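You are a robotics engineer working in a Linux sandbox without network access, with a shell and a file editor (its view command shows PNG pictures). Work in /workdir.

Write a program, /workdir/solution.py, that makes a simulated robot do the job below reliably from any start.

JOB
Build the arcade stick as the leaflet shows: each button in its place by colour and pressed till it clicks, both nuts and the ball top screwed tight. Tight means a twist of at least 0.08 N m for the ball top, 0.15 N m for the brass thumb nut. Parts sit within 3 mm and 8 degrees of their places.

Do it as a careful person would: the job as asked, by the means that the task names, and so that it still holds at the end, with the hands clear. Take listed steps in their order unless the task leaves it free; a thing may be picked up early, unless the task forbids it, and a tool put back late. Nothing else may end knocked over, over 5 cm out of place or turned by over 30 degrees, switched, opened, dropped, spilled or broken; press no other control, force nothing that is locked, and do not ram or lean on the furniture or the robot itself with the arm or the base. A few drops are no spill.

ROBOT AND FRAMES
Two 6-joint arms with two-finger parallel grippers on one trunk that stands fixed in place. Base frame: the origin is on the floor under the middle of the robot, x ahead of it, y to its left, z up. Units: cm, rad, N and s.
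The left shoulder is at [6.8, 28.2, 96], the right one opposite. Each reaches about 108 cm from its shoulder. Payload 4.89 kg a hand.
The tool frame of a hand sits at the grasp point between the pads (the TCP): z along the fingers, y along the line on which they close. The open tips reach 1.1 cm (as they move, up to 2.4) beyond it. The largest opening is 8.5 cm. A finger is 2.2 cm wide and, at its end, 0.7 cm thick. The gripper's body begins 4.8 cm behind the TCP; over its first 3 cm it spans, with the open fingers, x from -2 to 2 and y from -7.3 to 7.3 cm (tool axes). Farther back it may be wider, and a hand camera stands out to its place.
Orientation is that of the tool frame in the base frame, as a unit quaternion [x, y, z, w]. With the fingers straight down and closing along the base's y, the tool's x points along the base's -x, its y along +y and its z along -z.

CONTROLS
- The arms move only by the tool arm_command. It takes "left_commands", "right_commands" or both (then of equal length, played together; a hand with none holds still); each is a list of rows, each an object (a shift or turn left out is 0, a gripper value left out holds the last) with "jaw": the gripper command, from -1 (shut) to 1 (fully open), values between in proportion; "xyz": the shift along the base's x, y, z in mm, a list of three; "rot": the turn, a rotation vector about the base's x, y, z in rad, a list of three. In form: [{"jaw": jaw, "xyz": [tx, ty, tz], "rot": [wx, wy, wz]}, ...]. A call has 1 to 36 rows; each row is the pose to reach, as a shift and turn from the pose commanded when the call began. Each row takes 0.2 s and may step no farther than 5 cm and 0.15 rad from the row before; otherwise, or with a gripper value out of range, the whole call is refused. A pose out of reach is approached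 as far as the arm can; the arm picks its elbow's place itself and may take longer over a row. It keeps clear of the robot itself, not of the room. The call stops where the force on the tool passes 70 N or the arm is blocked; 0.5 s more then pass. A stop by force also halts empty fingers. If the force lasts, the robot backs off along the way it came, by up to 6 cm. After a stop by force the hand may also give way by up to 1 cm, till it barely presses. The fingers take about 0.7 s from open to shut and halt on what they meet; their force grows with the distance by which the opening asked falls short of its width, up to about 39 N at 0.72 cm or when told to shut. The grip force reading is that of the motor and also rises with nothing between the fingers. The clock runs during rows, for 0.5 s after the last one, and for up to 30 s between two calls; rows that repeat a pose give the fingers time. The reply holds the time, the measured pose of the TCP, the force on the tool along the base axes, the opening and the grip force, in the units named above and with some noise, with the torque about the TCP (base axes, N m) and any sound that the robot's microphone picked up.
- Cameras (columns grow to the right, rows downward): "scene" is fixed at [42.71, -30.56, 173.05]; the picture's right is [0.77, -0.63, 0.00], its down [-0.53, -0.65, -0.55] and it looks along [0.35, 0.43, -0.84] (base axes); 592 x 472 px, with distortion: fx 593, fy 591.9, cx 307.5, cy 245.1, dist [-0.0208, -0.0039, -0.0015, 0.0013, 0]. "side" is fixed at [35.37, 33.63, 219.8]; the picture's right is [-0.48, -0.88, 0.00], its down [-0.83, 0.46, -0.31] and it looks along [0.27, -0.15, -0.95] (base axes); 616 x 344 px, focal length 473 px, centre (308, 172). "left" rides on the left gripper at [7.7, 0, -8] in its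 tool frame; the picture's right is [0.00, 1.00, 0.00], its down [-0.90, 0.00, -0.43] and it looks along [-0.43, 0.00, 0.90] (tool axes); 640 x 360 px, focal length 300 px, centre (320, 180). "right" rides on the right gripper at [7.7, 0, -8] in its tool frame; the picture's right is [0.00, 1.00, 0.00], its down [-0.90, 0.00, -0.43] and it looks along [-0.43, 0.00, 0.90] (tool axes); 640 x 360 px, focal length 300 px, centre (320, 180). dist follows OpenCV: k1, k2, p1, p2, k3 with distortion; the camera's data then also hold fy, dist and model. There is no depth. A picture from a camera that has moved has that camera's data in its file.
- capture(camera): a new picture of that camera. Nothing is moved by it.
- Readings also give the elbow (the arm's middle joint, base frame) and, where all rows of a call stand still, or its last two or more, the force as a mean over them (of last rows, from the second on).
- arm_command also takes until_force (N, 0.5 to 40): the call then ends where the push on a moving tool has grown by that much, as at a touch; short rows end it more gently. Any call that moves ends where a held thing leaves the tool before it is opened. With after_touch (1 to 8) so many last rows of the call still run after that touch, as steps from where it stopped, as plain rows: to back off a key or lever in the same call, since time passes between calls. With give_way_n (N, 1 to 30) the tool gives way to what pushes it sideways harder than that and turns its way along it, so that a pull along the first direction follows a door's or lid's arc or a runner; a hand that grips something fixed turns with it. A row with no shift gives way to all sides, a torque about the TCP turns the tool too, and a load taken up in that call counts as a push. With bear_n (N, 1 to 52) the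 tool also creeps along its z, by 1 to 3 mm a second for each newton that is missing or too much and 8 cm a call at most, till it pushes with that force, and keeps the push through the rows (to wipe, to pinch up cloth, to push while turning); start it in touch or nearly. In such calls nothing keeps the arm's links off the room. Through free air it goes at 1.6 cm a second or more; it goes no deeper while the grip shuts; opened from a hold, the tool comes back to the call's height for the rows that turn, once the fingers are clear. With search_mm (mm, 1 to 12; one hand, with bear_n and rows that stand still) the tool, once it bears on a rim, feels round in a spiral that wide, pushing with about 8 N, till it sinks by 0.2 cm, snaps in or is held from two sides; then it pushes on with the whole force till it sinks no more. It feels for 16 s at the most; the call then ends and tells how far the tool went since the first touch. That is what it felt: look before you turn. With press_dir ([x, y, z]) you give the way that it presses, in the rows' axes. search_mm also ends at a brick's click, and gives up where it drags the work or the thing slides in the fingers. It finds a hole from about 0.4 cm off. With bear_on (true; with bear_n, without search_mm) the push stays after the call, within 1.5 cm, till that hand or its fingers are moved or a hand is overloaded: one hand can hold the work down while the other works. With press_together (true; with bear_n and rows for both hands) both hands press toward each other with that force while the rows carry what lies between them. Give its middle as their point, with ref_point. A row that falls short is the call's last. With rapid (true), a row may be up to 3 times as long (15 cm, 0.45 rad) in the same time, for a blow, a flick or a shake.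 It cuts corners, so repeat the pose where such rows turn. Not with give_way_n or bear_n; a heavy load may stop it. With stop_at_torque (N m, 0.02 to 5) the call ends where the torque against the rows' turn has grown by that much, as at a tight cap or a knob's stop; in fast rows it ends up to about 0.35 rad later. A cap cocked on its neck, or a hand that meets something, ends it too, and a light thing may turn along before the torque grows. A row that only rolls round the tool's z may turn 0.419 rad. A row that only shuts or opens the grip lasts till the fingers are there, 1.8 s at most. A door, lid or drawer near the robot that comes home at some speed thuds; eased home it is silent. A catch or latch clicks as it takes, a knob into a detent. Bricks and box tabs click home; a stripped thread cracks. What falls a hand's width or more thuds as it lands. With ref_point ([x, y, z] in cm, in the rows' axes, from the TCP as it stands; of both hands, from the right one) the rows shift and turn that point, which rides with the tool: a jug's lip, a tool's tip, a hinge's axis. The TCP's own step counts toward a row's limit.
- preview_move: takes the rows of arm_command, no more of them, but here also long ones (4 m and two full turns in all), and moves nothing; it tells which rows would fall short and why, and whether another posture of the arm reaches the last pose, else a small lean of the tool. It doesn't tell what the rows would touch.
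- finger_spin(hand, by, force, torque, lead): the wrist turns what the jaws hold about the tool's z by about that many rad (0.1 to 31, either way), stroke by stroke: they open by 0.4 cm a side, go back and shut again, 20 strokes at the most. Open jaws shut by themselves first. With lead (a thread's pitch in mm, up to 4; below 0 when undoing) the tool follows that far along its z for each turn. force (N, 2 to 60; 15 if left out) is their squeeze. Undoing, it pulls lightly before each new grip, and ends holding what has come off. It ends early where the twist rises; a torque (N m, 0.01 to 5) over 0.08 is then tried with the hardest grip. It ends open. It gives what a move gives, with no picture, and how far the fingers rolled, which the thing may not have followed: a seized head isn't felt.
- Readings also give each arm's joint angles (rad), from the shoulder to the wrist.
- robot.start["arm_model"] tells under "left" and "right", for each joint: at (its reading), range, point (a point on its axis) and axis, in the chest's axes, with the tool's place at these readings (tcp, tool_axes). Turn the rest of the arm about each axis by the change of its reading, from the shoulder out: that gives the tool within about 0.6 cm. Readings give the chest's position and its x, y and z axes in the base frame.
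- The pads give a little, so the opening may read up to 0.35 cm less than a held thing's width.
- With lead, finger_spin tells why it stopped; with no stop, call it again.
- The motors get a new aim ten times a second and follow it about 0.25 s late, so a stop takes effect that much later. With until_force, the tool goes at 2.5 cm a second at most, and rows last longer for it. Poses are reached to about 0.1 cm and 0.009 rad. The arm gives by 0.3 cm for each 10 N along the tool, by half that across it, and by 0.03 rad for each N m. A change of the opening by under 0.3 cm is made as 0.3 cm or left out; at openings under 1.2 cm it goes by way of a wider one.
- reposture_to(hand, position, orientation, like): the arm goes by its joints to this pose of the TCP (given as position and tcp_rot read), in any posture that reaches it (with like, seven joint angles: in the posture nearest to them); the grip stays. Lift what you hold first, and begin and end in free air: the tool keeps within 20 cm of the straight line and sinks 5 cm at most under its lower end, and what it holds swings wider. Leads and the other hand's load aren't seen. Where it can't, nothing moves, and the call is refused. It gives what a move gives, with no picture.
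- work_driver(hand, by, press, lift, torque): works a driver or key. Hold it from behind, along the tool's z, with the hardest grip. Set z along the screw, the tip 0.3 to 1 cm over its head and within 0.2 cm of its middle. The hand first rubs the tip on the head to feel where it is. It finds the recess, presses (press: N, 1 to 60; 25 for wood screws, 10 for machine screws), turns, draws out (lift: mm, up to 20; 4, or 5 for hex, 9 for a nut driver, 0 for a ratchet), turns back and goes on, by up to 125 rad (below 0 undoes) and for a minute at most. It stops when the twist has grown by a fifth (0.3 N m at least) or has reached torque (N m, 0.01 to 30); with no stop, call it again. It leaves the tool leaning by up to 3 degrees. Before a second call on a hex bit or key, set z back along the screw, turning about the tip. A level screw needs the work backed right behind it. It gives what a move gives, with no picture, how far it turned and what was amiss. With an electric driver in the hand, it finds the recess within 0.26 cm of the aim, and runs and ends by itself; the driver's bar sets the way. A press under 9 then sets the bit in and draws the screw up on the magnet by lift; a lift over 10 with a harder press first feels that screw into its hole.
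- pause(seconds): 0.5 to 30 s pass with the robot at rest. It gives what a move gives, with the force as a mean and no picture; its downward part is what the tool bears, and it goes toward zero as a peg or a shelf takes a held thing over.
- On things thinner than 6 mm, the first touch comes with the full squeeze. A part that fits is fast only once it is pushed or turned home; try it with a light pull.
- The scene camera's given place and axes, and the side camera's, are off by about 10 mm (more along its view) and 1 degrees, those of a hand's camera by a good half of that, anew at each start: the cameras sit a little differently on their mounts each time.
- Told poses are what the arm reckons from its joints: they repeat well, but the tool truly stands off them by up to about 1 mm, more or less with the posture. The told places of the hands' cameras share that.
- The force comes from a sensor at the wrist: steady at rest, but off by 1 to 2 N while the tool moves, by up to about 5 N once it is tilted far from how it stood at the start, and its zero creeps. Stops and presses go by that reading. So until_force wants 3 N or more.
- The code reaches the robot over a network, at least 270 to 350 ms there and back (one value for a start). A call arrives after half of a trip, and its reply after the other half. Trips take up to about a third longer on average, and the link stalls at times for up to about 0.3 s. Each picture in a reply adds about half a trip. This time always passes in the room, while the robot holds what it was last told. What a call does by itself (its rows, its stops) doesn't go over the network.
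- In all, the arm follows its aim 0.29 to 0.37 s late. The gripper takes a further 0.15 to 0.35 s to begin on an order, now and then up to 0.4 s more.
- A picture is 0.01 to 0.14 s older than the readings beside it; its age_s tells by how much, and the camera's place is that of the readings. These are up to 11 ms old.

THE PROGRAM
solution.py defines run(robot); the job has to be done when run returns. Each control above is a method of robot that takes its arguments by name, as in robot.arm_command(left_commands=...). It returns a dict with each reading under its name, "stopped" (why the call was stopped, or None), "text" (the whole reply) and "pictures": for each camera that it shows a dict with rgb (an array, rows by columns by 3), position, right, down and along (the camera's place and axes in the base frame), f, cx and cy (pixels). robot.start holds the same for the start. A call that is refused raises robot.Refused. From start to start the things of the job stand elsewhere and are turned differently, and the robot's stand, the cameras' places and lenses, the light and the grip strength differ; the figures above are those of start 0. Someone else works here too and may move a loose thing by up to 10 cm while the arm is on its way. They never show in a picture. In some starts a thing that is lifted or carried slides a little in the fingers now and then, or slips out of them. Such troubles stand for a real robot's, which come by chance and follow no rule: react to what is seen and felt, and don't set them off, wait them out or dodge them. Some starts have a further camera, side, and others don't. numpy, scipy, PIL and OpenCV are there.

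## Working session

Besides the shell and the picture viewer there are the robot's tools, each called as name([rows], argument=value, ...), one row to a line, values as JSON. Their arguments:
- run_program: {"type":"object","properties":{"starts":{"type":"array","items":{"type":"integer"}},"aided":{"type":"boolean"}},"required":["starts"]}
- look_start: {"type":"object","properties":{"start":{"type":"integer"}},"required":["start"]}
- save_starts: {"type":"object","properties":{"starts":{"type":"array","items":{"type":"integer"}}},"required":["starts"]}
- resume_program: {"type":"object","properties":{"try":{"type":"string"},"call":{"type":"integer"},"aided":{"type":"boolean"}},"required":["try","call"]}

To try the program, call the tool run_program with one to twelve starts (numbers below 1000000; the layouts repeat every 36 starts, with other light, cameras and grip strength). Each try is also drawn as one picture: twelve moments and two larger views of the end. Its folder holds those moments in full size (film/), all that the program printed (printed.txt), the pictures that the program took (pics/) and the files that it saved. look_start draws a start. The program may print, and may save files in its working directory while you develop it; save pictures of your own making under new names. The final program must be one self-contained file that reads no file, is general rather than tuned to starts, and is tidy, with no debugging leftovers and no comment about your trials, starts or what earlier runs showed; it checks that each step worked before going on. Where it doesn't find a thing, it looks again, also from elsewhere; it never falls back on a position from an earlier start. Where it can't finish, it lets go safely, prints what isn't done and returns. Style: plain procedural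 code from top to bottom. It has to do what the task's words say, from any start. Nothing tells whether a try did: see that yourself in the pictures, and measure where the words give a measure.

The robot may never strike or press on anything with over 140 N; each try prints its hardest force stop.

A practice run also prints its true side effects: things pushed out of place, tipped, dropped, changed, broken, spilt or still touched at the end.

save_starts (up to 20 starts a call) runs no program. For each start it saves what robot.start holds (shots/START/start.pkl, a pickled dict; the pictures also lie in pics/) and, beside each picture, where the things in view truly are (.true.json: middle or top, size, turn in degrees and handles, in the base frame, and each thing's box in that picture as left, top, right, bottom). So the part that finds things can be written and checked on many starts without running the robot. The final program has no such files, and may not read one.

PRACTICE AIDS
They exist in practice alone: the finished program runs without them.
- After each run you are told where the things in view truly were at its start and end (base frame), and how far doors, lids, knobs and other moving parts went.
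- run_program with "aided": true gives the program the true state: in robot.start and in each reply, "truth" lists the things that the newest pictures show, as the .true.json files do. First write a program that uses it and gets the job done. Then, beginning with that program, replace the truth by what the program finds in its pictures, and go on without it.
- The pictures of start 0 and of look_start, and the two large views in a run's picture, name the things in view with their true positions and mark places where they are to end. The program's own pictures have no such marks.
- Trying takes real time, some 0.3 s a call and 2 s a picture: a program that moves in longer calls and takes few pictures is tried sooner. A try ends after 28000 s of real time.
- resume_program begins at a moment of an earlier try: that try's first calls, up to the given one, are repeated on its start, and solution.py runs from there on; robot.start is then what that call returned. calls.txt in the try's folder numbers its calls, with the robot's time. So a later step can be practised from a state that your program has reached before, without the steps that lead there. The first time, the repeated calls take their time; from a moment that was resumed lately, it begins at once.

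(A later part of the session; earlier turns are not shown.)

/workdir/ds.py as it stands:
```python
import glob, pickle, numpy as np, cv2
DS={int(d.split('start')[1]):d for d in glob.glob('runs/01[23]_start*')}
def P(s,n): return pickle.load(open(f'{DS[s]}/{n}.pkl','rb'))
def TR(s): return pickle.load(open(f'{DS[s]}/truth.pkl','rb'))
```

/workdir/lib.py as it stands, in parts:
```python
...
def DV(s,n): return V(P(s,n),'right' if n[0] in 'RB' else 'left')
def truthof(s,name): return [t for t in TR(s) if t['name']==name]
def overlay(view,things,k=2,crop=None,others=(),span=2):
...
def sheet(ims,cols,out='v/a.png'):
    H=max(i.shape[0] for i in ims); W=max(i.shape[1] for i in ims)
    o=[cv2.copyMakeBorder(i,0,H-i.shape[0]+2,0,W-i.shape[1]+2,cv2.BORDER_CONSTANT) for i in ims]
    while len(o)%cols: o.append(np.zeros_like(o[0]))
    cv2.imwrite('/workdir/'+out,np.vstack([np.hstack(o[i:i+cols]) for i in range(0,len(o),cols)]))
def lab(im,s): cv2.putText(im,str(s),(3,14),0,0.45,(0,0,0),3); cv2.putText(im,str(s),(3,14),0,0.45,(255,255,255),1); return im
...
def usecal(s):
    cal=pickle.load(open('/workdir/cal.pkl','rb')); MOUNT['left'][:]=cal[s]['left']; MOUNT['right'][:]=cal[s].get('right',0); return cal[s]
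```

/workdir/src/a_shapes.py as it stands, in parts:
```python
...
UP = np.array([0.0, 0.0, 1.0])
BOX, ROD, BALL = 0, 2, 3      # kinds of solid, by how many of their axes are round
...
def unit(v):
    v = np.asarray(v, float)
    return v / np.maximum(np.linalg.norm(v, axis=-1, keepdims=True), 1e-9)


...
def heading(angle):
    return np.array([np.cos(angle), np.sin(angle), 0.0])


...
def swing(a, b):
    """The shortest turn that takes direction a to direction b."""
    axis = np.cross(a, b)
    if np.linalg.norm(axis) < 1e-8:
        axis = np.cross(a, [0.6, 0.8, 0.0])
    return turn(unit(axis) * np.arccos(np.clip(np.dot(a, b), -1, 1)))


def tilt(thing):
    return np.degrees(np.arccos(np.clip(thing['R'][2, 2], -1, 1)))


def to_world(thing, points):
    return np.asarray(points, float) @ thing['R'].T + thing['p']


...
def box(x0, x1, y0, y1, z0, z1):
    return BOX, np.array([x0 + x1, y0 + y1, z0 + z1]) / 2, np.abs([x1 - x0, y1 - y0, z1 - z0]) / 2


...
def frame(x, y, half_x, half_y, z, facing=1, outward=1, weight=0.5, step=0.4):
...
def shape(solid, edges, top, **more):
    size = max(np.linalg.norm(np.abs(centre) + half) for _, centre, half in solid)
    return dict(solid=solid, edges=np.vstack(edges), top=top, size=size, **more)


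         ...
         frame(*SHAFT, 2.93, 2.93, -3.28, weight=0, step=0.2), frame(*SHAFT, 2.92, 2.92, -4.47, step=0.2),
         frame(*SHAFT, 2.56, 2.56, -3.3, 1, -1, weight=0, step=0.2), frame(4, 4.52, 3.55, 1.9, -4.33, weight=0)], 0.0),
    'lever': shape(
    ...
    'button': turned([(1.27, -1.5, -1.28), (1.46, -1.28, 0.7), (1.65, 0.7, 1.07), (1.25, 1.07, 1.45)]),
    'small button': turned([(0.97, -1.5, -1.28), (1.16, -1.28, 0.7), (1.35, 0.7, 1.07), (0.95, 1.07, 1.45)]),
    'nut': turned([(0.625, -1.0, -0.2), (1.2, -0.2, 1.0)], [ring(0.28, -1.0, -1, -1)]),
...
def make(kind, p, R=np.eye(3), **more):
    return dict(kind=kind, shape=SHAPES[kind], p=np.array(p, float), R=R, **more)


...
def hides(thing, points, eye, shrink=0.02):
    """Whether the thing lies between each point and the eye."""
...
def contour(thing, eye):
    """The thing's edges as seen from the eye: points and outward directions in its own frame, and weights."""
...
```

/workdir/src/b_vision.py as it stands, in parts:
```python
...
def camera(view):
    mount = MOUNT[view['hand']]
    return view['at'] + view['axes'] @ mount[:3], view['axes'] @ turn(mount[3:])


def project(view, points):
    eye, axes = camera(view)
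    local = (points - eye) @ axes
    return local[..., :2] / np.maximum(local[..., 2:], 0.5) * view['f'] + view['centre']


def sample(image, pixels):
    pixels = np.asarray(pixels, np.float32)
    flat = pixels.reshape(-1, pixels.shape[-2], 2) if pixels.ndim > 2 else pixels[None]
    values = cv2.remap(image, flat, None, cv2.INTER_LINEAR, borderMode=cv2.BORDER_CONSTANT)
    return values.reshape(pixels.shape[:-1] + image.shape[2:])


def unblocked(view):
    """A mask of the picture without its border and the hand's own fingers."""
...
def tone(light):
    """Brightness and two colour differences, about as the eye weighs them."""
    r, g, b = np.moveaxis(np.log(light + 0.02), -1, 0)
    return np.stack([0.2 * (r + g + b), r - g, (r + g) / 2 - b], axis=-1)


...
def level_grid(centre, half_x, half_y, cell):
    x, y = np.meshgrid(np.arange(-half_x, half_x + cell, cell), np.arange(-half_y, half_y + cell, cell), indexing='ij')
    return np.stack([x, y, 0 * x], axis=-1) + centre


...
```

View /workdir/v/a.png

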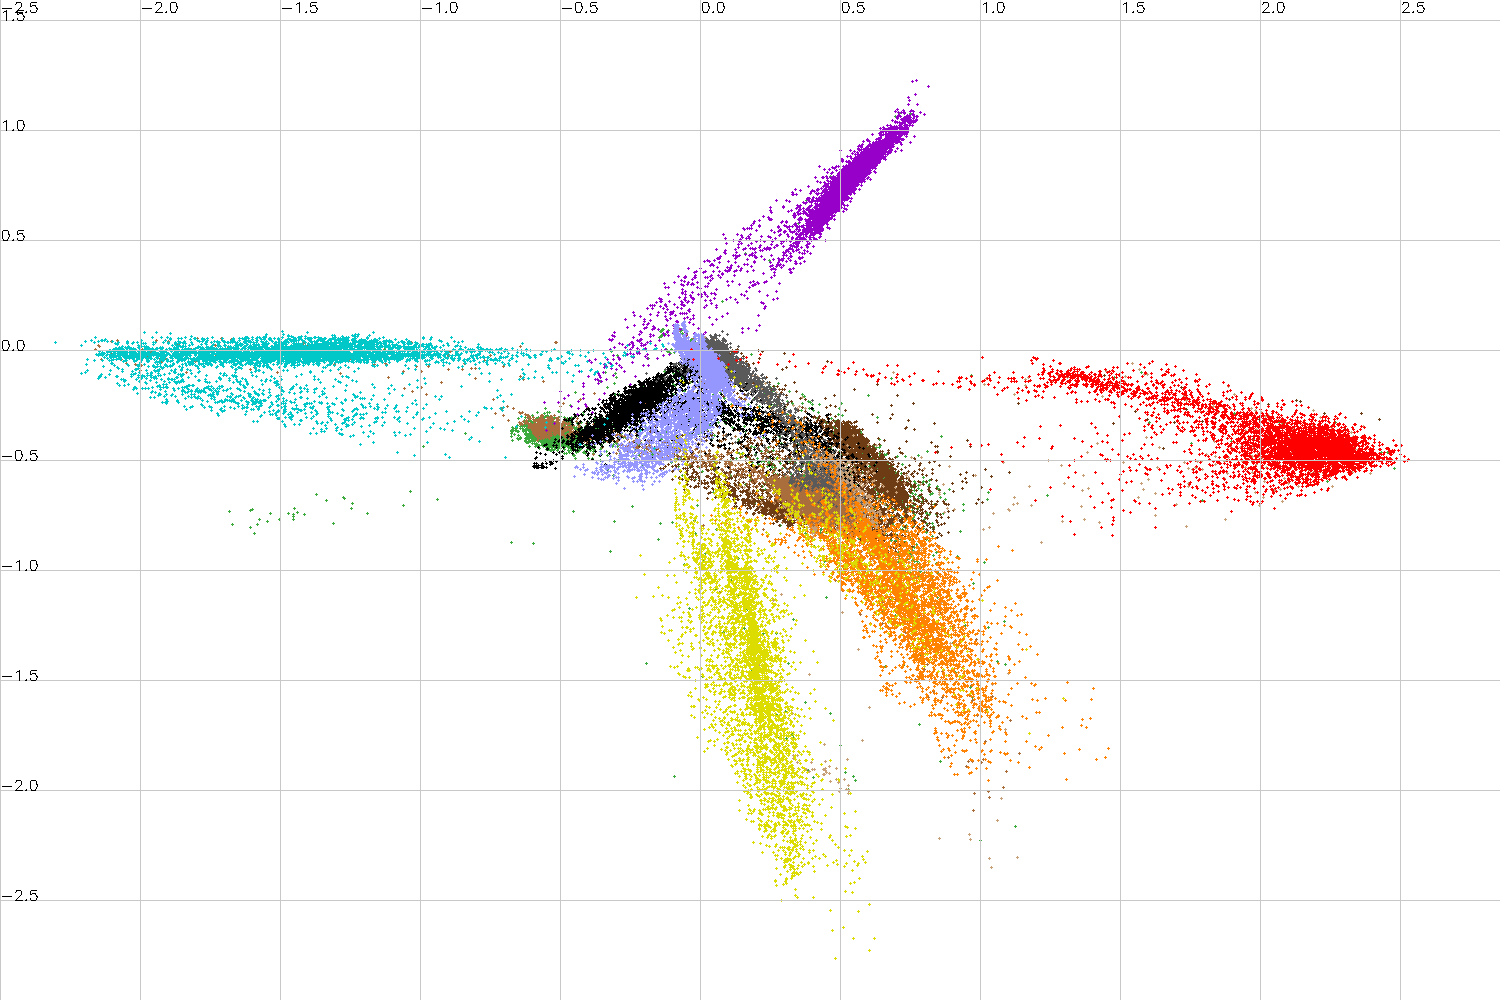

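```bash
cd /workdir && cat > src/c_parts.py <<'E'


# ---------------------------------------------------------------- finding the small parts by colour and contour

MAT, TABLE = 75.6, 75.0                                  # heights of the cutting mat and of the bench under it
MAT_COLOUR = np.array([0.166, 0.286, 0.189], np.float32)
WORLD = {}                                               # the large things by kind, as last seen
SPOTS = []                                               # the loose small parts, as last seen
KINDS = {'teal': ['button'], 'purple': ['button'], 'orange': ['button'], 'yellow': ['button', 'nut'],
         'white': ['small button'], 'red': ['ball'], 'black': ['sleeve'], 'grey': ['washer']}
BLOB = {'teal': (1.5, 1.5), 'purple': (1.5, 1.5), 'orange': (1.5, 1.5), 'yellow': (1.3, 1.5), 'white': (1.2, 2.2),
        'red': (1.7, 1.7), 'black': (0.7, 2.0), 'grey': (1.8, 1.4)}   # radius, and height over what it stands on


def ramp(value, low, high):
    return np.clip((value - low) / (high - low), 0, 1)


def tints(view):
    """How much each pixel looks like each colour, with the green mat as the reference for light and cast."""
    if 'tints' not in view:
        light = cv2.GaussianBlur(view['light'], (0, 0), 0.8)
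        few = light[::4, ::4].reshape(-1, 3) + 0.004
        hue = np.log(few[:, [0, 2]] / few[:, [1]])
        green = (np.abs(hue - [-0.6, -0.45]) < [0.4, 0.45]).all(1) & (few[:, 1] > 0.08)
        if green.mean() > 0.02:
            green &= np.linalg.norm(hue - np.median(hue[green], axis=0), axis=1) < 0.2
            light = light * (MAT_COLOUR / np.median(few[green], axis=0))
        r, g, b = np.moveaxis(np.log(light + 0.01), -1, 0)
        red, blue, level = r - g, b - g, light.mean(2)
        reddish = ramp(red + 0.3 * blue, 0.75, 1.1)
        yellowish = ramp(-red - 0.3 * blue, -0.08, 0.04)
        view['tints'] = {
            'mat': ramp(np.hypot(red + 0.52, blue + 0.39), 0.28, 0.16),
            'teal': ramp(red, -0.7, -0.95) * ramp(blue, -0.55, -0.35),
            'purple': ramp(blue, 0.15, 0.45),
            'red': reddish,
            'yellow': ramp(blue, -0.6, -0.9) * yellowish,
            'orange': ramp(red - blue, 1.15, 1.5) * ramp(blue, -0.62, -0.78) * (1 - yellowish) * (1 - reddish),
            'white': ramp(np.hypot(red + 0.03, blue + 0.12), 0.42, 0.25) * ramp(level, 0.2, 0.35),
            'black': ramp(level, 0.075, 0.035) * ramp(red, 0.5, 0.3),
            'grey': ramp(np.hypot(red - 0.05, blue + 0.04), 0.3, 0.15) * ramp(level, 0.25, 0.17) * ramp(level, 0.03, 0.05)}
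    return view['tints']


def large_things():
    return [thing for kind, thing in WORLD.items() if kind != 'mat']


def within(thing, points, half_x, half_y):
    local = (points - thing['p']) @ thing['R']
    return (np.abs(local[..., 0]) < half_x) & (np.abs(local[..., 1]) < half_y)


def on_mat(points, margin=0.0):
    return within(WORLD['mat'], points, *(WORLD['mat']['half'] - margin))


def ground(points):
    """The height of what a loose part would rest on at each point."""
    height = np.where(on_mat(points), MAT, TABLE)
    for kind, half_x, half_y, rise in (('strip', 13.4, 2.1, 0), ('case', 14, 9, 0), ('case', 12.2, 7.2, -4.45),
                                       ('panel', 14, 9, 0)):
        if kind in WORLD:
            height = np.where(within(WORLD[kind], points, half_x, half_y), WORLD[kind]['p'][2] + rise, height)
    return height


def mosaic(views, colour, grid):
    """The colour at each point of the grid, averaged over the views that see it, and their number."""
    total, cover = np.zeros(grid.shape[:2], np.float32), np.zeros(grid.shape[:2], np.float32)
    for view in views:
        pixels = project(view, grid)
        seen = sample(unblocked(view), pixels) > 0.99
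        for thing in large_things():
            hull = dict(thing, shape={'solid': thing['shape'].get('hull', thing['shape']['solid'])})
            seen[seen] = ~hides(hull, grid[seen], camera(view)[0])
        total += seen * sample(tints(view)[colour], pixels)
        cover += seen
    return total / np.maximum(cover, 1), cover


def blobs(views, colour, centre, half_x, half_y):
    """Patches of the colour that are about the size of a part, the clearest first."""
    radius, rise = BLOB[colour]
    cell = 0.25
    grid = level_grid(centre, half_x + 3, half_y + 3, cell)
    grid[..., 2] = ground(grid) + rise
    share, cover = mosaic(views, colour, grid)
    away = np.linalg.norm(level_grid(np.zeros(3), 3, 3, cell), axis=2)
    inner, outer = (away < radius).astype(np.float32), ((away > radius + 0.7) & (away < 3)).astype(np.float32)
    score = cv2.filter2D(share, -1, inner / inner.sum()) - cv2.filter2D(share, -1, outer / outer.sum())
    score = cv2.GaussianBlur(score, (0, 0), 1.5)
    score[(cover == 0) | (np.abs(grid - centre)[..., :2] > [half_x, half_y]).any(2) | ~on_mat(grid, -12)] = 0
    found = []
    while score.max() > 0.15:
        at = np.unravel_index(score.argmax(), score.shape)
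        found.append(dict(colour=colour, p=grid[at], score=score[at], size=(share * (
            np.linalg.norm(grid - grid[at], axis=2) < 2.4)).sum() * cell ** 2))
        score[np.linalg.norm((grid - grid[at])[..., :2], axis=2) < 2.3] = 0
    return found


def resting_axes(kind):
    """The ways in which a part's axis may point when it lies at rest."""
    tilts = {'button': [(0, 1), (18, 6), (84, 18), (180, 1)], 'nut': [(0, 1), (54, 10), (90, 14), (180, 1)],
             'sleeve': [(0, 1), (90, 26)], 'washer': [(0, 1)], 'ball': [(0, 1)]}[kind.split()[-1]]
    return [np.sin(np.radians(t)) * heading(2 * np.pi * i / n) + np.cos(np.radians(t)) * UP
            for t, n in tilts for i in range(n)]


def depth_below(part):
    """How far the part reaches down from its origin."""
    up = part['R'][2]
    return max(-centre @ up + (half[0] if k == BALL else half[0] * np.hypot(*up[:2]) + half[2] * abs(up[2]) if k == ROD
                               else half @ np.abs(up)) for k, centre, half in part['shape']['solid'])


def hover(part):
    """How far the part floats over, or sinks into, what is under it."""
    around = part['p'] + np.array([0 * UP] + [heading(a) for a in np.arange(6) * np.pi / 3])
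    return np.abs(part['p'][2] - depth_below(part) - ground(around)).min()


def patch(view, middle, half):
    steps = np.arange(-half, half + 1.0)
    return np.stack(np.meshgrid(steps, steps), axis=-1) + middle


def silhouette(part, view, pixels):
    eye, axes = camera(view)
    rays = np.concatenate([(pixels - view['centre']) / view['f'], np.ones(pixels.shape[:-1] + (1,))], axis=-1)
    return hides(part, (eye + 90 * rays @ axes.T).reshape(-1, 3), eye, 0).reshape(pixels.shape[:-1])


def best_place(part, views, places):
    """Of the places, the one where the part's contour and colour best match the views, and how well."""
    score = np.zeros(len(places))
    for view in views:
        eye = camera(view)[0]
        middle = project(view, part['p'])
        half = int(1.25 * view['f'] * (part['shape']['size'] + 0.2) / np.linalg.norm(part['p'] - eye))
        if 'slopes' not in view:
            flat = cv2.GaussianBlur(tone(view['light']), (0, 0), 1.2)
            doubled = ((np.gradient(flat, axis=1) + 1j * np.gradient(flat, axis=0)) ** 2).sum(2)
            doubled = unblocked(view) * doubled / (np.abs(doubled) + 0.004)
            view['slopes'] = np.dstack([doubled.real, doubled.imag]).astype(np.float32)
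        local, out, weight = contour(part, eye)
        points = to_world(part, local)
        seen = ~hides(part, points, eye)
        pixels = project(view, points[seen])
        dx, dy = (project(view, points[seen] + 0.01 * out[seen] @ part['R'].T) - pixels).T
        waves = np.exp(2j * np.arctan2(dy, dx)) * weight[seen] / weight[seen].sum()
        lines = np.zeros((2 * half + 1, 2 * half + 1), complex)
        np.add.at(lines, tuple(np.clip((pixels - middle).round().astype(int) + half, 0, 2 * half).T[::-1]), waves)
        inside = silhouette(part, view, patch(view, middle, half)[::2, ::2]).astype(np.float32)
        inside = cv2.resize(inside, lines.shape)
        rim = cv2.dilate(inside, np.ones((9, 9))) - inside
        shifts = project(view, places) - middle
        wide = half + int(np.abs(shifts).max()) + 1
        window = patch(view, middle, wide)
        slopes, colour = sample(view['slopes'], window), sample(tints(view)[part['colour']] * unblocked(view), window)
        match = (cv2.filter2D(slopes[..., 0], -1, lines.real) + cv2.filter2D(slopes[..., 1], -1, lines.imag)
                 + 0.6 * cv2.filter2D(colour, -1, inside / inside.sum() - rim / rim.sum()))
        score += sample(match, shifts + wide)
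    return places[score.argmax()], score.max() / len(views)


def colour_match(part, views):
    """The share of the part's silhouette that has its colour, less the share of its surroundings."""
    shares = []
    for view in views:
        window = patch(view, project(view, part['p']), 60)[::2, ::2]
        inside = silhouette(part, view, window).astype(np.float32)
        seen = sample(unblocked(view), window)
        rim = (cv2.dilate(inside, np.ones((5, 5))) - inside) * seen
        colour = sample(tints(view)[part['colour']], window)
        shares.append((colour * inside * seen).sum() / ((inside * seen).sum() + 5) - (colour * rim).sum() / (rim.sum() + 5))
    return np.mean(shares)


def ball_axis(ball, views):
    """The ball top's axis, from the dark hole in its collar; upright where no view shows that hole."""
    axes = np.array([np.sin(t) * heading(a) + np.cos(t) * UP for t in np.radians(np.arange(40, 181, 4))
                     for a in np.arange(0, 2 * np.pi, 0.07 / max(np.sin(t), 0.03))])
    across = unit(np.cross(axes, [0.6, 0.8, 0.001]))
    circle = np.stack([across * np.cos(a) + np.cross(axes, across) * np.sin(a) for a in np.arange(8) * np.pi / 4], 1)
    total, cover = np.zeros(len(axes)), np.full(len(axes), 0.4)
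    for view in views:
        hole = ball['p'] - 1.76 * axes
        red = np.log(view['light'][..., 0] + 0.02)
        dark, collar = (sample(red, project(view, hole[:, None] + r * circle)) for r in (0.16, 0.58))
        facing = ramp((unit(camera(view)[0] - hole) * -axes).sum(1), 0.3, 0.6) * sample(unblocked(view), project(view, hole))
        total += facing * (collar.min(1) - dark.mean(1))
        cover += facing
    contrast = total / cover
    return (axes[contrast.argmax()] if contrast.max() > 0.25 else UP), contrast.max()


def identify(spot, views, reach=1.2):
    """What the coloured spot is and how it lies, or None if nothing fits it."""
    others = large_things()
    level = level_grid(spot['p'], reach, reach, 0.1).reshape(-1, 3)
    guesses = []
    for kind in KINDS[spot['colour']]:
        for axis in resting_axes(kind):
            part = make(kind, spot['p'], swing(UP, axis), colour=spot['colour'])
            floors = np.unique(ground(level))
            if kind == 'washer':
                floors = np.r_[floors, floors + 1.2]
            heights = floors + depth_below(part)
            places = np.vstack([level + (height - spot['p'][2]) * UP for height in heights])
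            part['p'], part['merit'] = best_place(part, views, places)
            guesses.append(part)
    guesses.sort(key=lambda part: -part['merit'])
    fits = []
    for guess in guesses[:5] + [part for part in guesses[5:] if tilt(part) < 1]:
        lean = 1e-4 if guess['kind'] == 'ball' else 0.02 if tilt(guess) % 180 < 1 else 0.12
        part = fit(guess, views, [0.3, 0.3, 0.1, lean, lean, lean], (4, 3, 2, 2), others)
        raised = part['kind'] == 'washer'
        part['merit'] = part['support'] + 0.6 * colour_match(part, views) - 0.4 * max(hover(part) - 0.15 - 1.3 * raised, 0)
        fits.append(part)
    fits.sort(key=lambda part: -part['merit'])
    part = dict(fits[0], fits=fits)
    if part['kind'] == 'ball':
        axis, part['hole'] = ball_axis(part, views)
        part['R'] = swing(UP, axis)
    return part
E
python3 - <<'E'
s=open('/workdir/src/a_shapes.py').read()
s=s.replace("frame(4, 4.52, 3.55, 1.9, -4.33, weight=0)], 0.0),","frame(4, 4.52, 3.55, 1.9, -4.33, weight=0)], 0.0,\n        hull=[box(-13.9, 13.9, -8.9, 8.9, -5.2, -0.12)]),")
open('/workdir/src/a_shapes.py','w').write(s)
E
cat >> lib.py <<'E'
def useworld(s):
    cal=usecal(s); WORLD.clear()
    for k in('case','panel','lever','strip'): WORLD[k]=make(k,*cal[k])
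    WORLD['mat']=dict(p=WORLD['strip']['p']*[1,1,0]+[10,1.5,0],R=np.eye(3),half=np.array([18.5,45.5]))
E
cat > t5.py <<'E'
from lib import *
import sys
ims=[]
for s in (4,33,25):
    useworld(s); sv=[DV(s,n) for n in('L0','L1','R0','R1','C0')]
    g=level_grid(np.array([75,12,75.6]),32,62,.25); m,c=mosaic(sv,'mat',g)
    im=np.dstack([m*0,m*120,(c==0)*60]).astype(np.uint8)
    t0=time.time()
    for col in KINDS:
        bs=blobs(sv,col,np.array([75,12,0]),30,60)
        print(s,col,' '.join('(%.1f,%.1f s%.2f a%.0f)'%(*b['p'][:2],b['score'],b['size']) for b in bs))
    print(time.time()-t0,[(t['name'][-6:],t['centre'][:2]) for t in TR(s)])
    ims.append(im[::-1,::-1])
sheet(ims,3)
E
python3 t5.py
```

```text
4 teal (65.0,-31.2 s0.81 a12) (80.0,-38.8 s0.78 a10) (65.5,-33.5 s0.16 a6)
4 purple (63.2,-19.5 s0.85 a10) (72.0,-24.2 s0.84 a11) (76.5,49.0 s0.18 a3) (76.5,45.2 s0.17 a3)
4 orange (62.0,-10.0 s0.72 a9) (81.2,-16.8 s0.59 a10) (83.0,-18.2 s0.40 a8) (48.0,66.8 s0.40 a13) (60.5,66.8 s0.32 a12) (48.0,63.8 s0.32 a12) (68.0,58.5 s0.31 a8) (56.0,66.8 s0.28 a13) (53.8,9.2 s0.27 a5) (76.2,-3.0 s0.27 a2) (54.0,16.8 s0.27 a3) (47.5,-45.8 s0.26 a6) (52.5,-47.0 s0.24 a5) (52.5,-43.8 s0.22 a5) (53.8,6.8 s0.21 a5) (59.8,56.8 s0.20 a7) (53.5,57.5 s0.19 a9) (53.0,-37.2 s0.19 a3) (54.0,-0.2 s0.19 a4) (54.2,60.2 s0.17 a11) (48.0,-48.0 s0.17 a5) (66.0,66.8 s0.17 a7) (50.5,66.8 s0.17 a11) (53.8,4.2 s0.16 a4) (80.8,66.8 s0.16 a2) (60.0,61.5 s0.16 a12) (79.8,-15.0 s0.15 a5) (48.0,57.8 s0.15 a6)
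4 yellow (69.8,-18.0 s0.77 a13) (49.0,2.5 s0.73 a6) (84.8,-5.2 s0.61 a12) (55.2,0.2 s0.59 a4) (87.0,-4.8 s0.35 a9) (69.2,-15.8 s0.19 a7) (86.5,-7.0 s0.16 a8)
4 white (74.8,-10.5 s0.88 a9) (84.5,-24.2 s0.78 a10) (91.8,-11.0 s0.51 a12) (64.8,28.8 s0.51 a13) (78.5,28.2 s0.51 a13) (74.0,28.0 s0.44 a13) (64.5,41.0 s0.44 a13) (78.2,33.8 s0.43 a13) (78.8,52.0 s0.43 a12) (69.8,28.2 s0.41 a10) (64.5,51.8 s0.39 a13) (91.5,3.2 s0.39 a15) (78.2,37.0 s0.38 a14) (70.5,34.2 s0.37 a11) (64.5,38.5 s0.37 a14) (64.8,43.5 s0.36 a15) (70.2,31.2 s0.36 a10) (91.2,0.8 s0.36 a15) (74.2,34.0 s0.36 a12) (79.2,47.5 s0.36 a8) (91.0,28.8 s0.35 a12) (64.8,31.2 s0.34 a15) (94.0,29.8 s0.34 a14) (78.8,42.5 s0.34 a11) (78.5,40.0 s0.33 a13) (90.8,24.0 s0.33 a15) (90.8,13.2 s0.32 a13) (91.5,-5.8 s0.32 a15) (74.2,30.8 s0.32 a15) (91.0,7.8 s0.31 a14) (90.5,26.5 s0.31 a14) (64.5,36.0 s0.31 a14) (94.0,-10.5 s0.30 a15) (91.5,-3.2 s0.30 a14) (70.5,37.2 s0.30 a11) (90.8,15.8 s0.30 a14) (91.5,-8.5 s0.30 a15) (74.5,37.2 s0.30 a14) (64.5,49.2 s0.29 a14) (65.0,33.8 s0.29 a16) (64.5,46.0 s0.29 a14) (90.5,18.2 s0.28 a12) (92.5,5.5 s0.28 a16) (78.2,30.8 s0.28 a15) (79.0,45.0 s0.26 a9) (90.2,21.8 s0.25 a11) (73.5,41.2 s0.24 a16) (74.8,52.0 s0.23 a15) (93.5,7.8 s0.23 a16) (82.8,-22.8 s0.22 a6) (74.2,47.5 s0.22 a16) (69.2,41.2 s0.22 a11) (76.2,27.5 s0.22 a12) (90.5,10.0 s0.21 a11) (74.2,45.0 s0.21 a16) (45.8,-34.2 s0.21 a1) (66.5,37.2 s0.21 a15) (70.8,51.8 s0.19 a16) (67.0,28.0 s0.19 a10) (79.8,49.8 s0.18 a8) (69.2,44.2 s0.18 a17) (93.5,-7.2 s0.18 a15) (77.2,22.8 s0.18 a1) (67.0,52.0 s0.17 a16) (94.0,12.5 s0.15 a17) (45.5,-29.5 s0.15 a1)
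4 red (60.5,7.0 s0.81 a10) (72.2,-24.5 s0.20 a2)
4 black (76.0,32.5 s0.59 a2) (72.5,32.5 s0.49 a2) (63.8,24.2 s0.46 a3) (72.0,29.2 s0.45 a2) (51.0,7.5 s0.44 a3) (63.8,-4.8 s0.40 a2) (49.2,0.8 s0.38 a2) (67.0,40.8 s0.38 a3) (72.2,36.2 s0.38 a2) (70.8,47.2 s0.36 a1) (68.0,29.5 s0.34 a2) (69.8,24.2 s0.34 a4) (71.0,40.2 s0.33 a2) (76.0,36.2 s0.32 a1) (74.8,26.2 s0.31 a2) (57.5,48.8 s0.31 a2) (66.2,24.2 s0.31 a4) (55.0,48.0 s0.30 a2) (49.8,4.5 s0.27 a2) (61.0,4.2 s0.27 a1) (61.8,9.5 s0.23 a1) (68.2,-4.8 s0.23 a2) (72.2,24.2 s0.21 a3) (68.2,36.5 s0.20 a2) (68.8,32.8 s0.20 a2) (65.2,26.5 s0.16 a3)
4 grey (54.0,13.5 s0.57 a7)
2.717994213104248 [('k case', [71.4, 10.0]), ('r unit', [56.0, 51.8]), (' panel', [72.4, 41.0]), ('sleeve', [50.8, 7.8]), ('washer', [53.9, 13.5]), ('button', [80.1, -38.8]), ('button', [61.8, -9.7]), ('button', [84.9, -5.0]), ('button', [71.9, -24.1]), ('button', [63.1, -19.4]), ('button', [69.6, -17.8]), ('button', [64.9, -31.1]), ('button', [81.5, -16.8]), ('button', [84.3, -24.1]), ('button', [74.8, -10.5]), ('ll top', [60.5, 7.0])]
33 teal (94.5,-37.2 s0.83 a11) (76.5,-32.0 s0.81 a13) (92.8,-35.8 s0.20 a6) (75.0,-30.2 s0.16 a6)
33 purple (74.8,-17.5 s0.83 a10) (85.0,-22.2 s0.82 a11) (86.2,50.0 s0.18 a2)
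33 orange (72.8,-10.2 s0.80 a11) (97.8,-19.5 s0.67 a9) (82.8,66.2 s0.47 a10) (73.8,65.5 s0.39 a11) (100.8,-20.0 s0.21 a7) (58.0,61.2 s0.20 a6) (76.2,66.5 s0.20 a8) (64.2,63.0 s0.19 a6) (57.2,-44.5 s0.19 a5) (78.2,58.5 s0.18 a5) (57.0,-37.5 s0.17 a4) (60.2,61.8 s0.17 a7) (69.5,56.8 s0.15 a4) (57.0,-40.0 s0.15 a4) (63.0,61.0 s0.15 a6)
33 yellow (59.5,-3.5 s0.81 a7) (68.0,-1.0 s0.77 a6) (82.5,-17.8 s0.73 a13) (91.0,-9.5 s0.68 a11) (81.0,-16.0 s0.34 a8) (92.8,-11.0 s0.25 a8)
33 white (81.8,-9.5 s0.89 a8) (95.0,-24.5 s0.78 a10) (75.0,28.5 s0.59 a13) (88.2,53.5 s0.53 a12) (79.8,28.0 s0.47 a9) (74.5,40.5 s0.45 a12) (98.2,13.2 s0.45 a15) (88.2,34.5 s0.43 a14) (80.2,34.0 s0.43 a10) (88.2,28.8 s0.42 a12) (88.2,37.2 s0.42 a14) (88.8,47.5 s0.42 a10) (80.2,37.5 s0.42 a10) (84.0,28.2 s0.41 a13) (74.5,43.0 s0.41 a13) (75.0,38.2 s0.40 a15) (74.8,52.0 s0.40 a14) (97.8,23.5 s0.40 a11) (98.0,10.8 s0.40 a14) (102.5,-1.8 s0.40 a13) (88.5,39.8 s0.39 a13) (104.2,35.0 s0.39 a14) (102.8,38.2 s0.39 a11) (74.8,31.0 s0.39 a15) (98.0,-0.8 s0.38 a14) (104.2,16.2 s0.37 a11) (88.8,50.0 s0.37 a10) (45.0,-34.8 s0.37 a8) (98.2,33.5 s0.36 a15) (98.0,17.5 s0.36 a14) (98.2,36.0 s0.36 a14) (97.5,39.2 s0.35 a4) (84.2,34.2 s0.35 a13) (74.8,33.5 s0.35 a15) (102.8,13.0 s0.35 a9) (85.8,53.8 s0.35 a14) (88.8,43.0 s0.34 a10) (85.2,23.2 s0.34 a4) (84.2,37.5 s0.34 a14) (88.2,31.2 s0.34 a15) (79.8,30.8 s0.33 a9) (97.8,6.8 s0.33 a14) (79.0,41.2 s0.32 a11) (100.2,-1.2 s0.32 a14) (74.5,36.0 s0.32 a14) (92.8,-24.0 s0.32 a7) (74.5,45.5 s0.32 a14) (99.2,15.5 s0.31 a17) (45.8,-29.5 s0.31 a7) (83.2,53.8 s0.31 a14) (100.5,17.8 s0.31 a15) (98.0,26.0 s0.30 a13) (97.8,4.2 s0.30 a15) (74.5,49.5 s0.30 a14) (97.8,1.8 s0.29 a15) (104.2,32.2 s0.29 a15) (82.8,23.0 s0.29 a4) (84.0,30.8 s0.28 a15) (97.8,31.2 s0.27 a11) (88.2,45.2 s0.27 a10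) (97.8,28.5 s0.27 a11) (83.2,41.2 s0.27 a16) (104.2,27.5 s0.26 a16) (104.2,22.8 s0.25 a16) (49.8,-34.8 s0.25 a4) (100.8,36.8 s0.25 a14) (101.2,20.0 s0.24 a16) (83.8,48.0 s0.24 a16) (102.5,8.0 s0.23 a16) (100.0,2.5 s0.23 a15) (84.0,43.5 s0.22 a16) (77.2,27.8 s0.22 a9) (79.0,44.5 s0.21 a16) (101.5,26.2 s0.21 a16) (92.2,28.8 s0.20 a3) (92.2,31.5 s0.19 a3) (92.0,54.8 s0.19 a3) (83.8,50.5 s0.18 a16) (79.2,51.8 s0.18 a17) (97.5,19.8 s0.18 a10) (87.2,-3.0 s0.18 a1) (76.8,36.8 s0.18 a13) (100.8,22.2 s0.17 a15) (83.2,45.8 s0.17 a18) (45.0,-39.0 s0.17 a3) (103.8,20.5 s0.17 a16) (103.8,30.0 s0.16 a17) (101.0,6.2 s0.15 a15) (77.0,52.5 s0.15 a15)
33 red (58.5,5.5 s0.82 a10) (104.2,25.5 s0.22 a3)
33 black (78.0,29.8 s0.70 a4) (81.8,29.5 s0.55 a3) (79.2,-4.5 s0.49 a5) (75.5,26.5 s0.47 a4) (84.2,26.2 s0.46 a4) (77.0,41.0 s0.43 a3) (79.5,26.2 s0.42 a5) (82.2,32.5 s0.42 a3) (82.5,36.2 s0.39 a3) (81.8,-4.5 s0.38 a4) (74.0,-4.8 s0.37 a4) (81.0,39.8 s0.36 a3) (86.2,36.2 s0.36 a2) (80.5,48.5 s0.35 a2) (86.2,32.8 s0.33 a1) (84.2,-4.2 s0.32 a2) (78.8,36.2 s0.32 a2) (82.8,-23.0 s0.31 a2) (63.2,-2.2 s0.30 a1) (78.8,32.8 s0.30 a3) (60.8,54.0 s0.29 a2) (76.8,-4.8 s0.29 a5) (81.8,26.8 s0.29 a5) (65.5,52.2 s0.27 a2) (62.5,51.0 s0.27 a2) (81.0,42.5 s0.26 a2) (74.8,-30.5 s0.26 a2) (72.8,-18.5 s0.25 a1) (73.8,-14.8 s0.24 a1) (71.8,5.8 s0.22 a2) (72.0,20.5 s0.21 a2) (73.0,24.0 s0.21 a1) (72.0,-0.8 s0.21 a2) (73.0,50.5 s0.20 a1) (72.0,18.0 s0.20 a2) (71.8,10.0 s0.20 a2) (71.8,15.0 s0.19 a2) (71.8,3.2 s0.19 a2) (59.2,-5.5 s0.18 a1) (67.2,-3.0 s0.18 a1) (72.0,12.5 s0.17 a2) (58.2,2.8 s0.16 a1) (77.5,23.5 s0.15 a2)
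33 grey (64.0,13.5 s0.55 a7) (53.8,63.2 s0.22 a10) (46.0,-47.2 s0.22 a10) (47.8,-32.2 s0.21 a4) (53.5,-33.2 s0.18 a6) (53.2,42.8 s0.17 a9) (100.8,24.8 s0.17 a2) (54.0,67.0 s0.17 a6)
2.985435724258423 [('k case', [81.4, 10.0]), ('r unit', [63.7, 54.8]), (' panel', [82.4, 41.0]), ('sleeve', [63.1, -2.6]), ('washer', [63.9, 13.5]), ('button', [94.2, -37.3]), ('button', [72.7, -10.2]), ('button', [91.6, -9.6]), ('button', [84.7, -22.3]), ('button', [74.4, -17.3]), ('button', [81.9, -17.3]), ('button', [76.3, -31.9]), ('button', [99.2, -19.6]), ('button', [94.2, -24.4]), ('button', [81.5, -9.4]), ('ll top', [58.6, 5.6])]
25 teal (80.5,-42.5 s0.79 a11) (91.5,-36.5 s0.62 a12) (93.2,-38.0 s0.44 a11) (79.0,-40.8 s0.27 a6)
25 purple (71.0,-21.0 s0.81 a10) (77.2,-29.5 s0.79 a11) (86.2,45.0 s0.17 a2) (86.2,40.0 s0.16 a2)
25 orange (74.5,-16.0 s0.70 a10) (91.2,-23.5 s0.62 a11) (101.8,21.8 s0.34 a5) (97.8,35.2 s0.33 a8) (93.0,-25.0 s0.31 a9) (100.5,42.8 s0.27 a5) (101.8,38.2 s0.22 a5) (58.0,58.8 s0.20 a7) (57.0,-42.2 s0.19 a4) (99.8,36.5 s0.18 a7) (66.0,61.5 s0.18 a5) (57.0,-44.8 s0.17 a5) (71.0,61.2 s0.17 a6) (103.8,23.0 s0.17 a4) (88.0,60.0 s0.17 a5) (90.2,61.8 s0.16 a4) (72.8,57.5 s0.16 a7) (78.2,53.0 s0.15 a3) (73.0,-14.2 s0.15 a5) (87.8,55.2 s0.15 a7)
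25 yellow (60.2,-1.8 s0.78 a6) (59.0,-10.2 s0.72 a6) (81.8,-22.5 s0.69 a14) (92.2,-14.0 s0.58 a14) (90.0,-13.5 s0.54 a11) (80.2,-20.8 s0.23 a7) (83.5,-24.0 s0.23 a7) (85.2,-8.5 s0.20 a1) (92.8,-16.2 s0.16 a7)
25 white (86.2,-14.2 s0.88 a7) (95.2,-31.0 s0.85 a8) (88.0,48.5 s0.63 a11) (104.0,18.8 s0.59 a10) (75.0,23.5 s0.55 a12) (98.5,-17.2 s0.55 a10) (98.5,-20.2 s0.54 a10) (88.0,23.2 s0.50 a13) (104.2,-22.0 s0.50 a8) (101.8,-22.0 s0.48 a8) (75.0,35.2 s0.47 a15) (99.2,-7.5 s0.45 a14) (98.8,-14.8 s0.45 a10) (102.8,-11.2 s0.44 a11) (88.2,29.2 s0.44 a13) (88.2,32.2 s0.43 a13) (74.5,38.8 s0.43 a13) (99.2,-11.0 s0.43 a15) (79.5,23.0 s0.43 a8) (84.0,23.0 s0.43 a13) (100.2,18.2 s0.42 a9) (104.0,11.8 s0.42 a11) (104.0,15.8 s0.40 a12) (80.0,32.2 s0.40 a10) (88.2,34.8 s0.40 a13) (74.8,46.8 s0.39 a14) (88.5,42.0 s0.39 a9) (74.8,26.0 s0.39 a15) (79.0,36.0 s0.38 a10) (88.2,26.8 s0.38 a13) (88.5,44.5 s0.38 a9) (103.8,6.8 s0.38 a15) (99.2,-3.2 s0.37 a14) (74.8,32.8 s0.37 a15) (80.2,29.2 s0.36 a10) (74.8,28.5 s0.35 a15) (84.0,29.0 s0.35 a12) (88.5,38.0 s0.35 a10) (84.0,32.5 s0.35 a13) (49.2,-36.2 s0.33 a13) (99.8,13.5 s0.33 a13) (80.0,26.0 s0.32 a10) (100.5,-5.5 s0.32 a16) (101.8,-3.0 s0.32 a14) (83.2,36.2 s0.32 a16) (74.5,41.2 s0.30 a14) (74.5,44.2 s0.30 a14) (101.5,7.2 s0.29 a12) (84.0,25.5 s0.29 a15) (102.0,13.0 s0.29 a15) (45.0,-37.0 s0.29 a16) (99.0,2.5 s0.27 a6) (78.8,39.5 s0.27 a15) (45.0,-41.2 s0.27 a10) (85.2,18.0 s0.26 a3) (49.2,-29.2 s0.26 a14) (104.2,9.2 s0.26 a10) (83.8,46.5 s0.25 a16) (99.2,8.0 s0.25 a7) (49.2,-31.8 s0.24 a15) (102.0,1.2 s0.24 a11) (104.0,-7.8 s0.24 a5) (83.8,43.5 s0.23 a16) (83.5,38.8 s0.23 a17) (76.0,30.8 s0.23 a16) (45.0,-28.8 s0.22 a15) (80.2,46.8 s0.22 a16) (85.8,48.0 s0.21 a12) (103.0,-1.0 s0.21 a13) (99.0,11.2 s0.20 a7) (73.8,17.8 s0.20 a2) (84.0,41.0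 s0.20 a15) (49.5,-41.2 s0.19 a7) (80.0,18.0 s0.19 a3) (82.8,18.0 s0.18 a3) (101.5,15.2 s0.17 a15) (99.5,-22.5 s0.17 a7) (80.8,40.8 s0.17 a17) (77.8,46.8 s0.16 a17) (98.5,-1.0 s0.15 a7)
25 red (70.2,3.2 s0.74 a10) (77.2,-30.0 s0.22 a2) (71.0,-21.5 s0.22 a2)
25 black (74.8,-10.0 s0.56 a6) (78.2,-9.8 s0.53 a6) (83.8,-9.8 s0.53 a5) (86.2,-9.8 s0.49 a4) (86.5,21.0 s0.47 a6) (77.8,24.8 s0.46 a4) (80.5,43.8 s0.46 a1) (84.0,21.0 s0.45 a8) (81.8,24.5 s0.44 a4) (77.0,37.0 s0.43 a1) (81.5,21.0 s0.41 a9) (78.5,-41.0 s0.41 a4) (81.0,37.0 s0.39 a2) (81.2,-9.5 s0.37 a4) (76.5,19.5 s0.37 a7) (60.5,-3.8 s0.36 a1) (86.0,30.5 s0.34 a2) (82.5,30.8 s0.33 a3) (82.2,27.8 s0.31 a3) (79.0,21.0 s0.30 a9) (78.8,30.8 s0.29 a3) (89.8,-37.2 s0.29 a1) (81.0,34.5 s0.29 a3) (77.8,33.8 s0.29 a2) (66.8,36.8 s0.28 a2) (78.2,28.0 s0.28 a3) (90.0,-34.0 s0.27 a1) (58.5,1.5 s0.27 a2) (74.0,19.2 s0.27 a4) (88.5,-9.2 s0.25 a2) (86.0,33.8 s0.25 a1) (86.2,27.5 s0.24 a2) (64.8,38.0 s0.23 a2) (71.0,0.8 s0.22 a2) (59.0,-12.0 s0.22 a1) (71.5,5.8 s0.21 a2) (71.8,10.8 s0.20 a2) (78.2,50.5 s0.20 a1) (75.0,-29.8 s0.20 a1) (70.0,-19.0 s0.18 a1) (60.8,1.0 s0.18 a2) (69.8,-22.8 s0.17 a1) (75.8,50.5 s0.17 a1) (71.8,8.2 s0.16 a2) (75.8,-27.0 s0.16 a1)
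25 grey (63.8,8.2 s0.54 a7) (53.5,40.8 s0.24 a9) (59.2,3.0 s0.23 a3) (102.2,3.8 s0.23 a3) (102.8,-15.5 s0.19 a4) (53.8,60.8 s0.18 a9) (53.2,38.2 s0.17 a9) (53.8,19.8 s0.17 a6) (45.0,-47.8 s0.16 a6)
3.0017924308776855 [('k case', [81.4, 5.0]), ('r unit', [68.0, 39.9]), (' panel', [82.4, 36.0]), ('sleeve', [59.3, 3.0]), ('washer', [63.9, 8.5]), ('button', [91.9, -36.6]), ('button', [74.4, -15.5]), ('button', [90.9, -13.9]), ('button', [76.9, -29.2]), ('button', [70.7, -20.9]), ('button', [81.9, -22.3]), ('button', [80.0, -42.2]), ('button', [91.5, -23.4]), ('button', [94.5, -30.9]), ('button', [86.1, -14.1]), ('ll top', [70.2, 3.3])]
```

```bash
cd /workdir && python3 - <<'E'
s=open('/workdir/src/c_parts.py').read()
a=s.index("    away = np.linalg.norm(level_grid(np.zeros(3), 3, 3"); b=s.index("def resting_axes")
s=s[:a]+'''    offsets = level_grid(np.zeros(3), 4, 4, cell)
    away, sector = np.linalg.norm(offsets, axis=2), (np.arctan2(offsets[..., 1], offsets[..., 0]) // (np.pi / 3)) % 6
    discs = [away < radius] + [(away > radius + 1.1) & (away < radius + 2.2) & (sector == i) for i in range(6)]
    inner, *outer = (cv2.filter2D(share, -1, disc / disc.sum()) for disc in discs)
    score = cv2.GaussianBlur(inner - np.sort(outer, axis=0)[-3:].mean(0), (0, 0), 1.5)
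    score[(cover == 0) | (np.abs(grid - centre)[..., :2] > [half_x, half_y]).any(2) | ~on_mat(grid, -10)] = 0
    found = []
    while score.max() > 0.08:
        at = np.unravel_index(score.argmax(), score.shape)
        found.append(dict(colour=colour, p=grid[at], score=score[at]))
        score[np.linalg.norm((grid - grid[at])[..., :2], axis=2) < 2.3] = 0
    return found


'''+s[b:]
s=s.replace("'black': ramp(level, 0.075, 0.035) * ramp(red, 0.5, 0.3),","'black': ramp(level / cv2.GaussianBlur(level, (0, 0), 14), 0.65, 0.4) * ramp(level, 0.12, 0.07)\n            * ramp(red, 0.45, 0.25) * ramp(red, -0.6, -0.45) * ramp(blue, -0.7, -0.5) * ramp(blue, 0.3, 0.15),")
open('/workdir/src/c_parts.py','w').write(s)
E
cat > t6.py <<'E'
from lib import *
import sys
ims=[]; KN={'arcade button':'button','small arcade button':'small button','ball top':'ball','shaft sleeve':'sleeve','dust washer':'washer'}
for s in sorted(DS):
    useworld(s); t0=time.time(); n=0; out=''
    VS={k:DV(s,k) for k in 'S0 S1 S2 U0 B0 B1 R1 L1 L0 C0 P0'.split()}
    def vis(v,p): return sample(unblocked(v),project(v,p+np.array([[0,0,0],[1.5,0,0],[-1.5,0,0],[0,1.5,0],[0,-1.5,0.]]))).min()>.99 and not hides(WORLD['case'],p[None],camera(v)[0])[0]
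    spots=[]
    for col in KINDS:
        bs=blobs([VS[k] for k in(('S0','S1','S2','L1') if col in('red','grey','black') or s==9 else ('B0','B1','R1','S1','S2'))],col,WORLD['case']['p']+[-3,-15,0],27,42)
        N={'yellow':4,'red':1,'black':1,'grey':1}.get(col,2)
        if col=='black':
            tc=truthof(s,'shaft sleeve')[0]['centre']; bs=[dict(colour=col,p=np.array(tc)+[.5,-.5,0],score=0)]
        spots+=[b for b in bs if ground(b['p'])<77 and not within(WORLD['case'],b['p'],14,9)][:N]
    for sp in spots:
        vs=sorted([v for k,v in VS.items() if vis(v,sp['p']) and not(s==9 and k[0] in'RB')],key=lambda v:np.linalg.norm(camera(v)[0]-sp['p']))
        vs=[v for v in vs if v['hand']==vs[0]['hand']][:2]
        if len(vs)<2: continue
        r=identify(sp,vs); n+=1
        T=[t for t in TR(s) if KN.get(t['name'])==r['kind']]; T=min(T,key=lambda t:np.linalg.norm(t['centre']-r['p'])) if T else None
        alt=[f for f in r['fits'] if f['kind']!=r['kind'] or abs(f['R'][:,2]@r['R'][:,2] if r['kind']=='sleeve' else max(0,f['R'][:,2]@r['R'][:,2]))<.8]
        mg=r['merit']-alt[0]['merit'] if alt and r['kind']!='ball' else 1
        bad=T is not None and (np.linalg.norm(T['centre']-r['p'])>.35 or abs(T['tilt']-tilt(r))>8)
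        if bad or mg<.12 or r['merit']<.75 or tilt(r)>10 or r['kind'] in('nut','ball'):
            out+='\n   %s %s %s tilt %.0f m%.2f sup%.2f mg%.2f hov%.2f'%('BAD' if bad else '   ',r['colour'],r['kind'],tilt(r),r['merit'],r['support'],mg,hover(r))+(' err%.2f T%d'%(np.linalg.norm(T['centre']-r['p']),T['tilt']) if T else '')+(' hole%.2f'%r['hole'] if 'hole' in r else '')
        if bad or mg<.1 or r['merit']<.7 or (r['kind']=='nut' and tilt(r)>10): ims+=[lab(overlay(v,[r],4,(r['p'],30)),f"{s} {r['kind']} {tilt(r):.0f}") for v in vs]
    print(s,n,'%.1fs'%(time.time()-t0),out)
sheet(ims[:40],8)
E
python3 t6.py
```

```text
1 15 8.0s 
       teal button tilt 18 m1.19 sup0.72 mg0.04 hov0.01 err0.17 T17
       teal button tilt 81 m1.03 sup0.60 mg0.22 hov0.04 err0.18 T84
       orange button tilt 21 m1.15 sup0.67 mg0.12 hov0.04 err0.24 T20
       yellow nut tilt 0 m1.25 sup0.74 mg0.11 hov0.01
       yellow nut tilt 0 m1.14 sup0.66 mg0.32 hov0.02
       red ball tilt 148 m1.32 sup0.85 mg1.00 hov0.07 err0.14 T146 hole1.97
3 14 7.3s 
       orange button tilt 18 m1.10 sup0.66 mg0.05 hov0.01 err0.34 T16
       yellow nut tilt 0 m1.19 sup0.73 mg0.23 hov0.02
       yellow nut tilt 89 m0.83 sup0.41 mg0.03 hov0.02
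   BAD white small button tilt 0 m1.03 sup0.65 mg0.07 hov0.01 err0.81 T0
       red ball tilt 0 m1.30 sup0.75 mg1.00 hov0.05 err0.06 T0 hole0.02
4 15 7.9s 
       teal button tilt 84 m1.22 sup0.74 mg0.30 hov0.04 err0.21 T84
       yellow nut tilt 0 m1.15 sup0.65 mg0.31 hov0.01
       yellow nut tilt 0 m1.22 sup0.81 mg0.23 hov0.02
   BAD yellow button tilt 16 m0.99 sup0.53 mg0.10 hov0.09 err0.29 T0
   BAD white small button tilt 20 m0.77 sup0.41 mg0.04 hov0.05 err0.42 T0
       red ball tilt 152 m1.26 sup0.73 mg1.00 hov0.07 err0.15 T152 hole1.84
5 15 7.9s 
   BAD orange button tilt 0 m1.13 sup0.68 mg0.11 hov0.01 err0.77 T0
       yellow nut tilt 0 m1.21 sup0.70 mg0.34 hov0.06
       yellow nut tilt 180 m1.12 sup0.66 mg0.27 hov0.01
       red ball tilt 0 m1.35 sup0.80 mg1.00 hov0.07 err0.07 T0 hole0.03
9 8 4.2s 
       yellow nut tilt 0 m1.19 sup0.67 mg0.14 hov0.06
       yellow nut tilt 0 m1.02 sup0.55 mg0.27 hov0.05
       red ball tilt 0 m1.31 sup0.76 mg1.00 hov0.04 err0.19 T0 hole0.02
   BAD black sleeve tilt 0 m0.91 sup0.72 mg0.47 hov0.03 err1.08 T0
10 15 8.3s 
   BAD purple button tilt 11 m0.89 sup0.39 mg1.00 hov0.15 err0.47 T0
       yellow nut tilt 0 m1.26 sup0.77 mg0.17 hov0.03
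       yellow nut tilt 180 m1.08 sup0.67 mg0.21 hov0.01
       red ball tilt 0 m1.31 sup0.76 mg1.00 hov0.07 err0.08 T0 hole0.00
18 13 7.3s 
       teal button tilt 21 m1.14 sup0.64 mg0.20 hov0.01 err0.15 T20
   BAD orange button tilt 6 m1.02 sup0.56 mg0.11 hov0.20 err0.50 T0
       yellow nut tilt 0 m1.11 sup0.64 mg0.18 hov0.03
       yellow nut tilt 0 m1.12 sup0.62 mg0.29 hov0.03
       red ball tilt 0 m1.27 sup0.72 mg1.00 hov0.07 err0.06 T0 hole0.03
22 14 7.6s 
       teal button tilt 19 m1.10 sup0.63 mg0.20 hov0.07 err0.09 T16
       yellow nut tilt 0 m1.21 sup0.70 mg0.19 hov0.05
       yellow nut tilt 0 m1.08 sup0.60 mg0.26 hov0.06
   BAD white small button tilt 0 m1.00 sup0.58 mg0.09 hov0.02 err0.92 T0
       red ball tilt 0 m1.32 sup0.78 mg1.00 hov0.06 err0.04 T0 hole0.07
25 13 7.6s 
       teal button tilt 17 m1.24 sup0.71 mg0.35 hov0.04 err0.15 T17
   BAD orange button tilt 0 m1.23 sup0.74 mg0.09 hov0.02 err0.79 T0
       yellow nut tilt 0 m1.15 sup0.64 mg0.25 hov0.04
       yellow nut tilt 0 m1.28 sup0.73 mg0.22 hov0.03
   BAD white small button tilt 14 m0.81 sup0.52 mg1.00 hov0.09 err0.46 T0
       red ball tilt 152 m1.23 sup0.69 mg1.00 hov0.05 err0.09 T152 hole1.43
       black sleeve tilt 91 m1.06 sup0.80 mg0.79 hov0.05 err0.05 T90
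32 15 8.5s 
       teal button tilt 84 m1.25 sup0.79 mg0.32 hov0.02 err0.14 T84
       yellow nut tilt 0 m1.10 sup0.62 mg0.32 hov0.03
       yellow nut tilt 0 m1.08 sup0.67 mg0.21 hov0.04
       red ball tilt 116 m1.19 sup0.70 mg1.00 hov0.06 err0.11 T117 hole1.14
33 14 7.8s 
       orange button tilt 85 m0.98 sup0.63 mg0.04 hov0.01 err0.13 T84
       yellow nut tilt 0 m1.18 sup0.73 mg0.20 hov0.03
       yellow nut tilt 0 m1.18 sup0.68 mg0.23 hov0.03
   BAD white small button tilt 13 m0.72 sup0.33 mg1.00 hov0.11 err0.53 T0
       red ball tilt 0 m1.33 sup0.78 mg1.00 hov0.06 err0.00 T0 hole0.00
34 15 8.1s 
       teal button tilt 0 m1.23 sup0.72 mg0.09 hov0.00 err0.23 T0
       yellow nut tilt 0 m1.17 sup0.66 mg0.22 hov0.05
       yellow nut tilt 0 m1.14 sup0.63 mg0.30 hov0.05
   BAD white small button tilt 11 m0.93 sup0.54 mg1.00 hov0.10 err0.69 T0
       red ball tilt 0 m1.31 sup0.76 mg1.00 hov0.07 err0.05 T0 hole0.02
```

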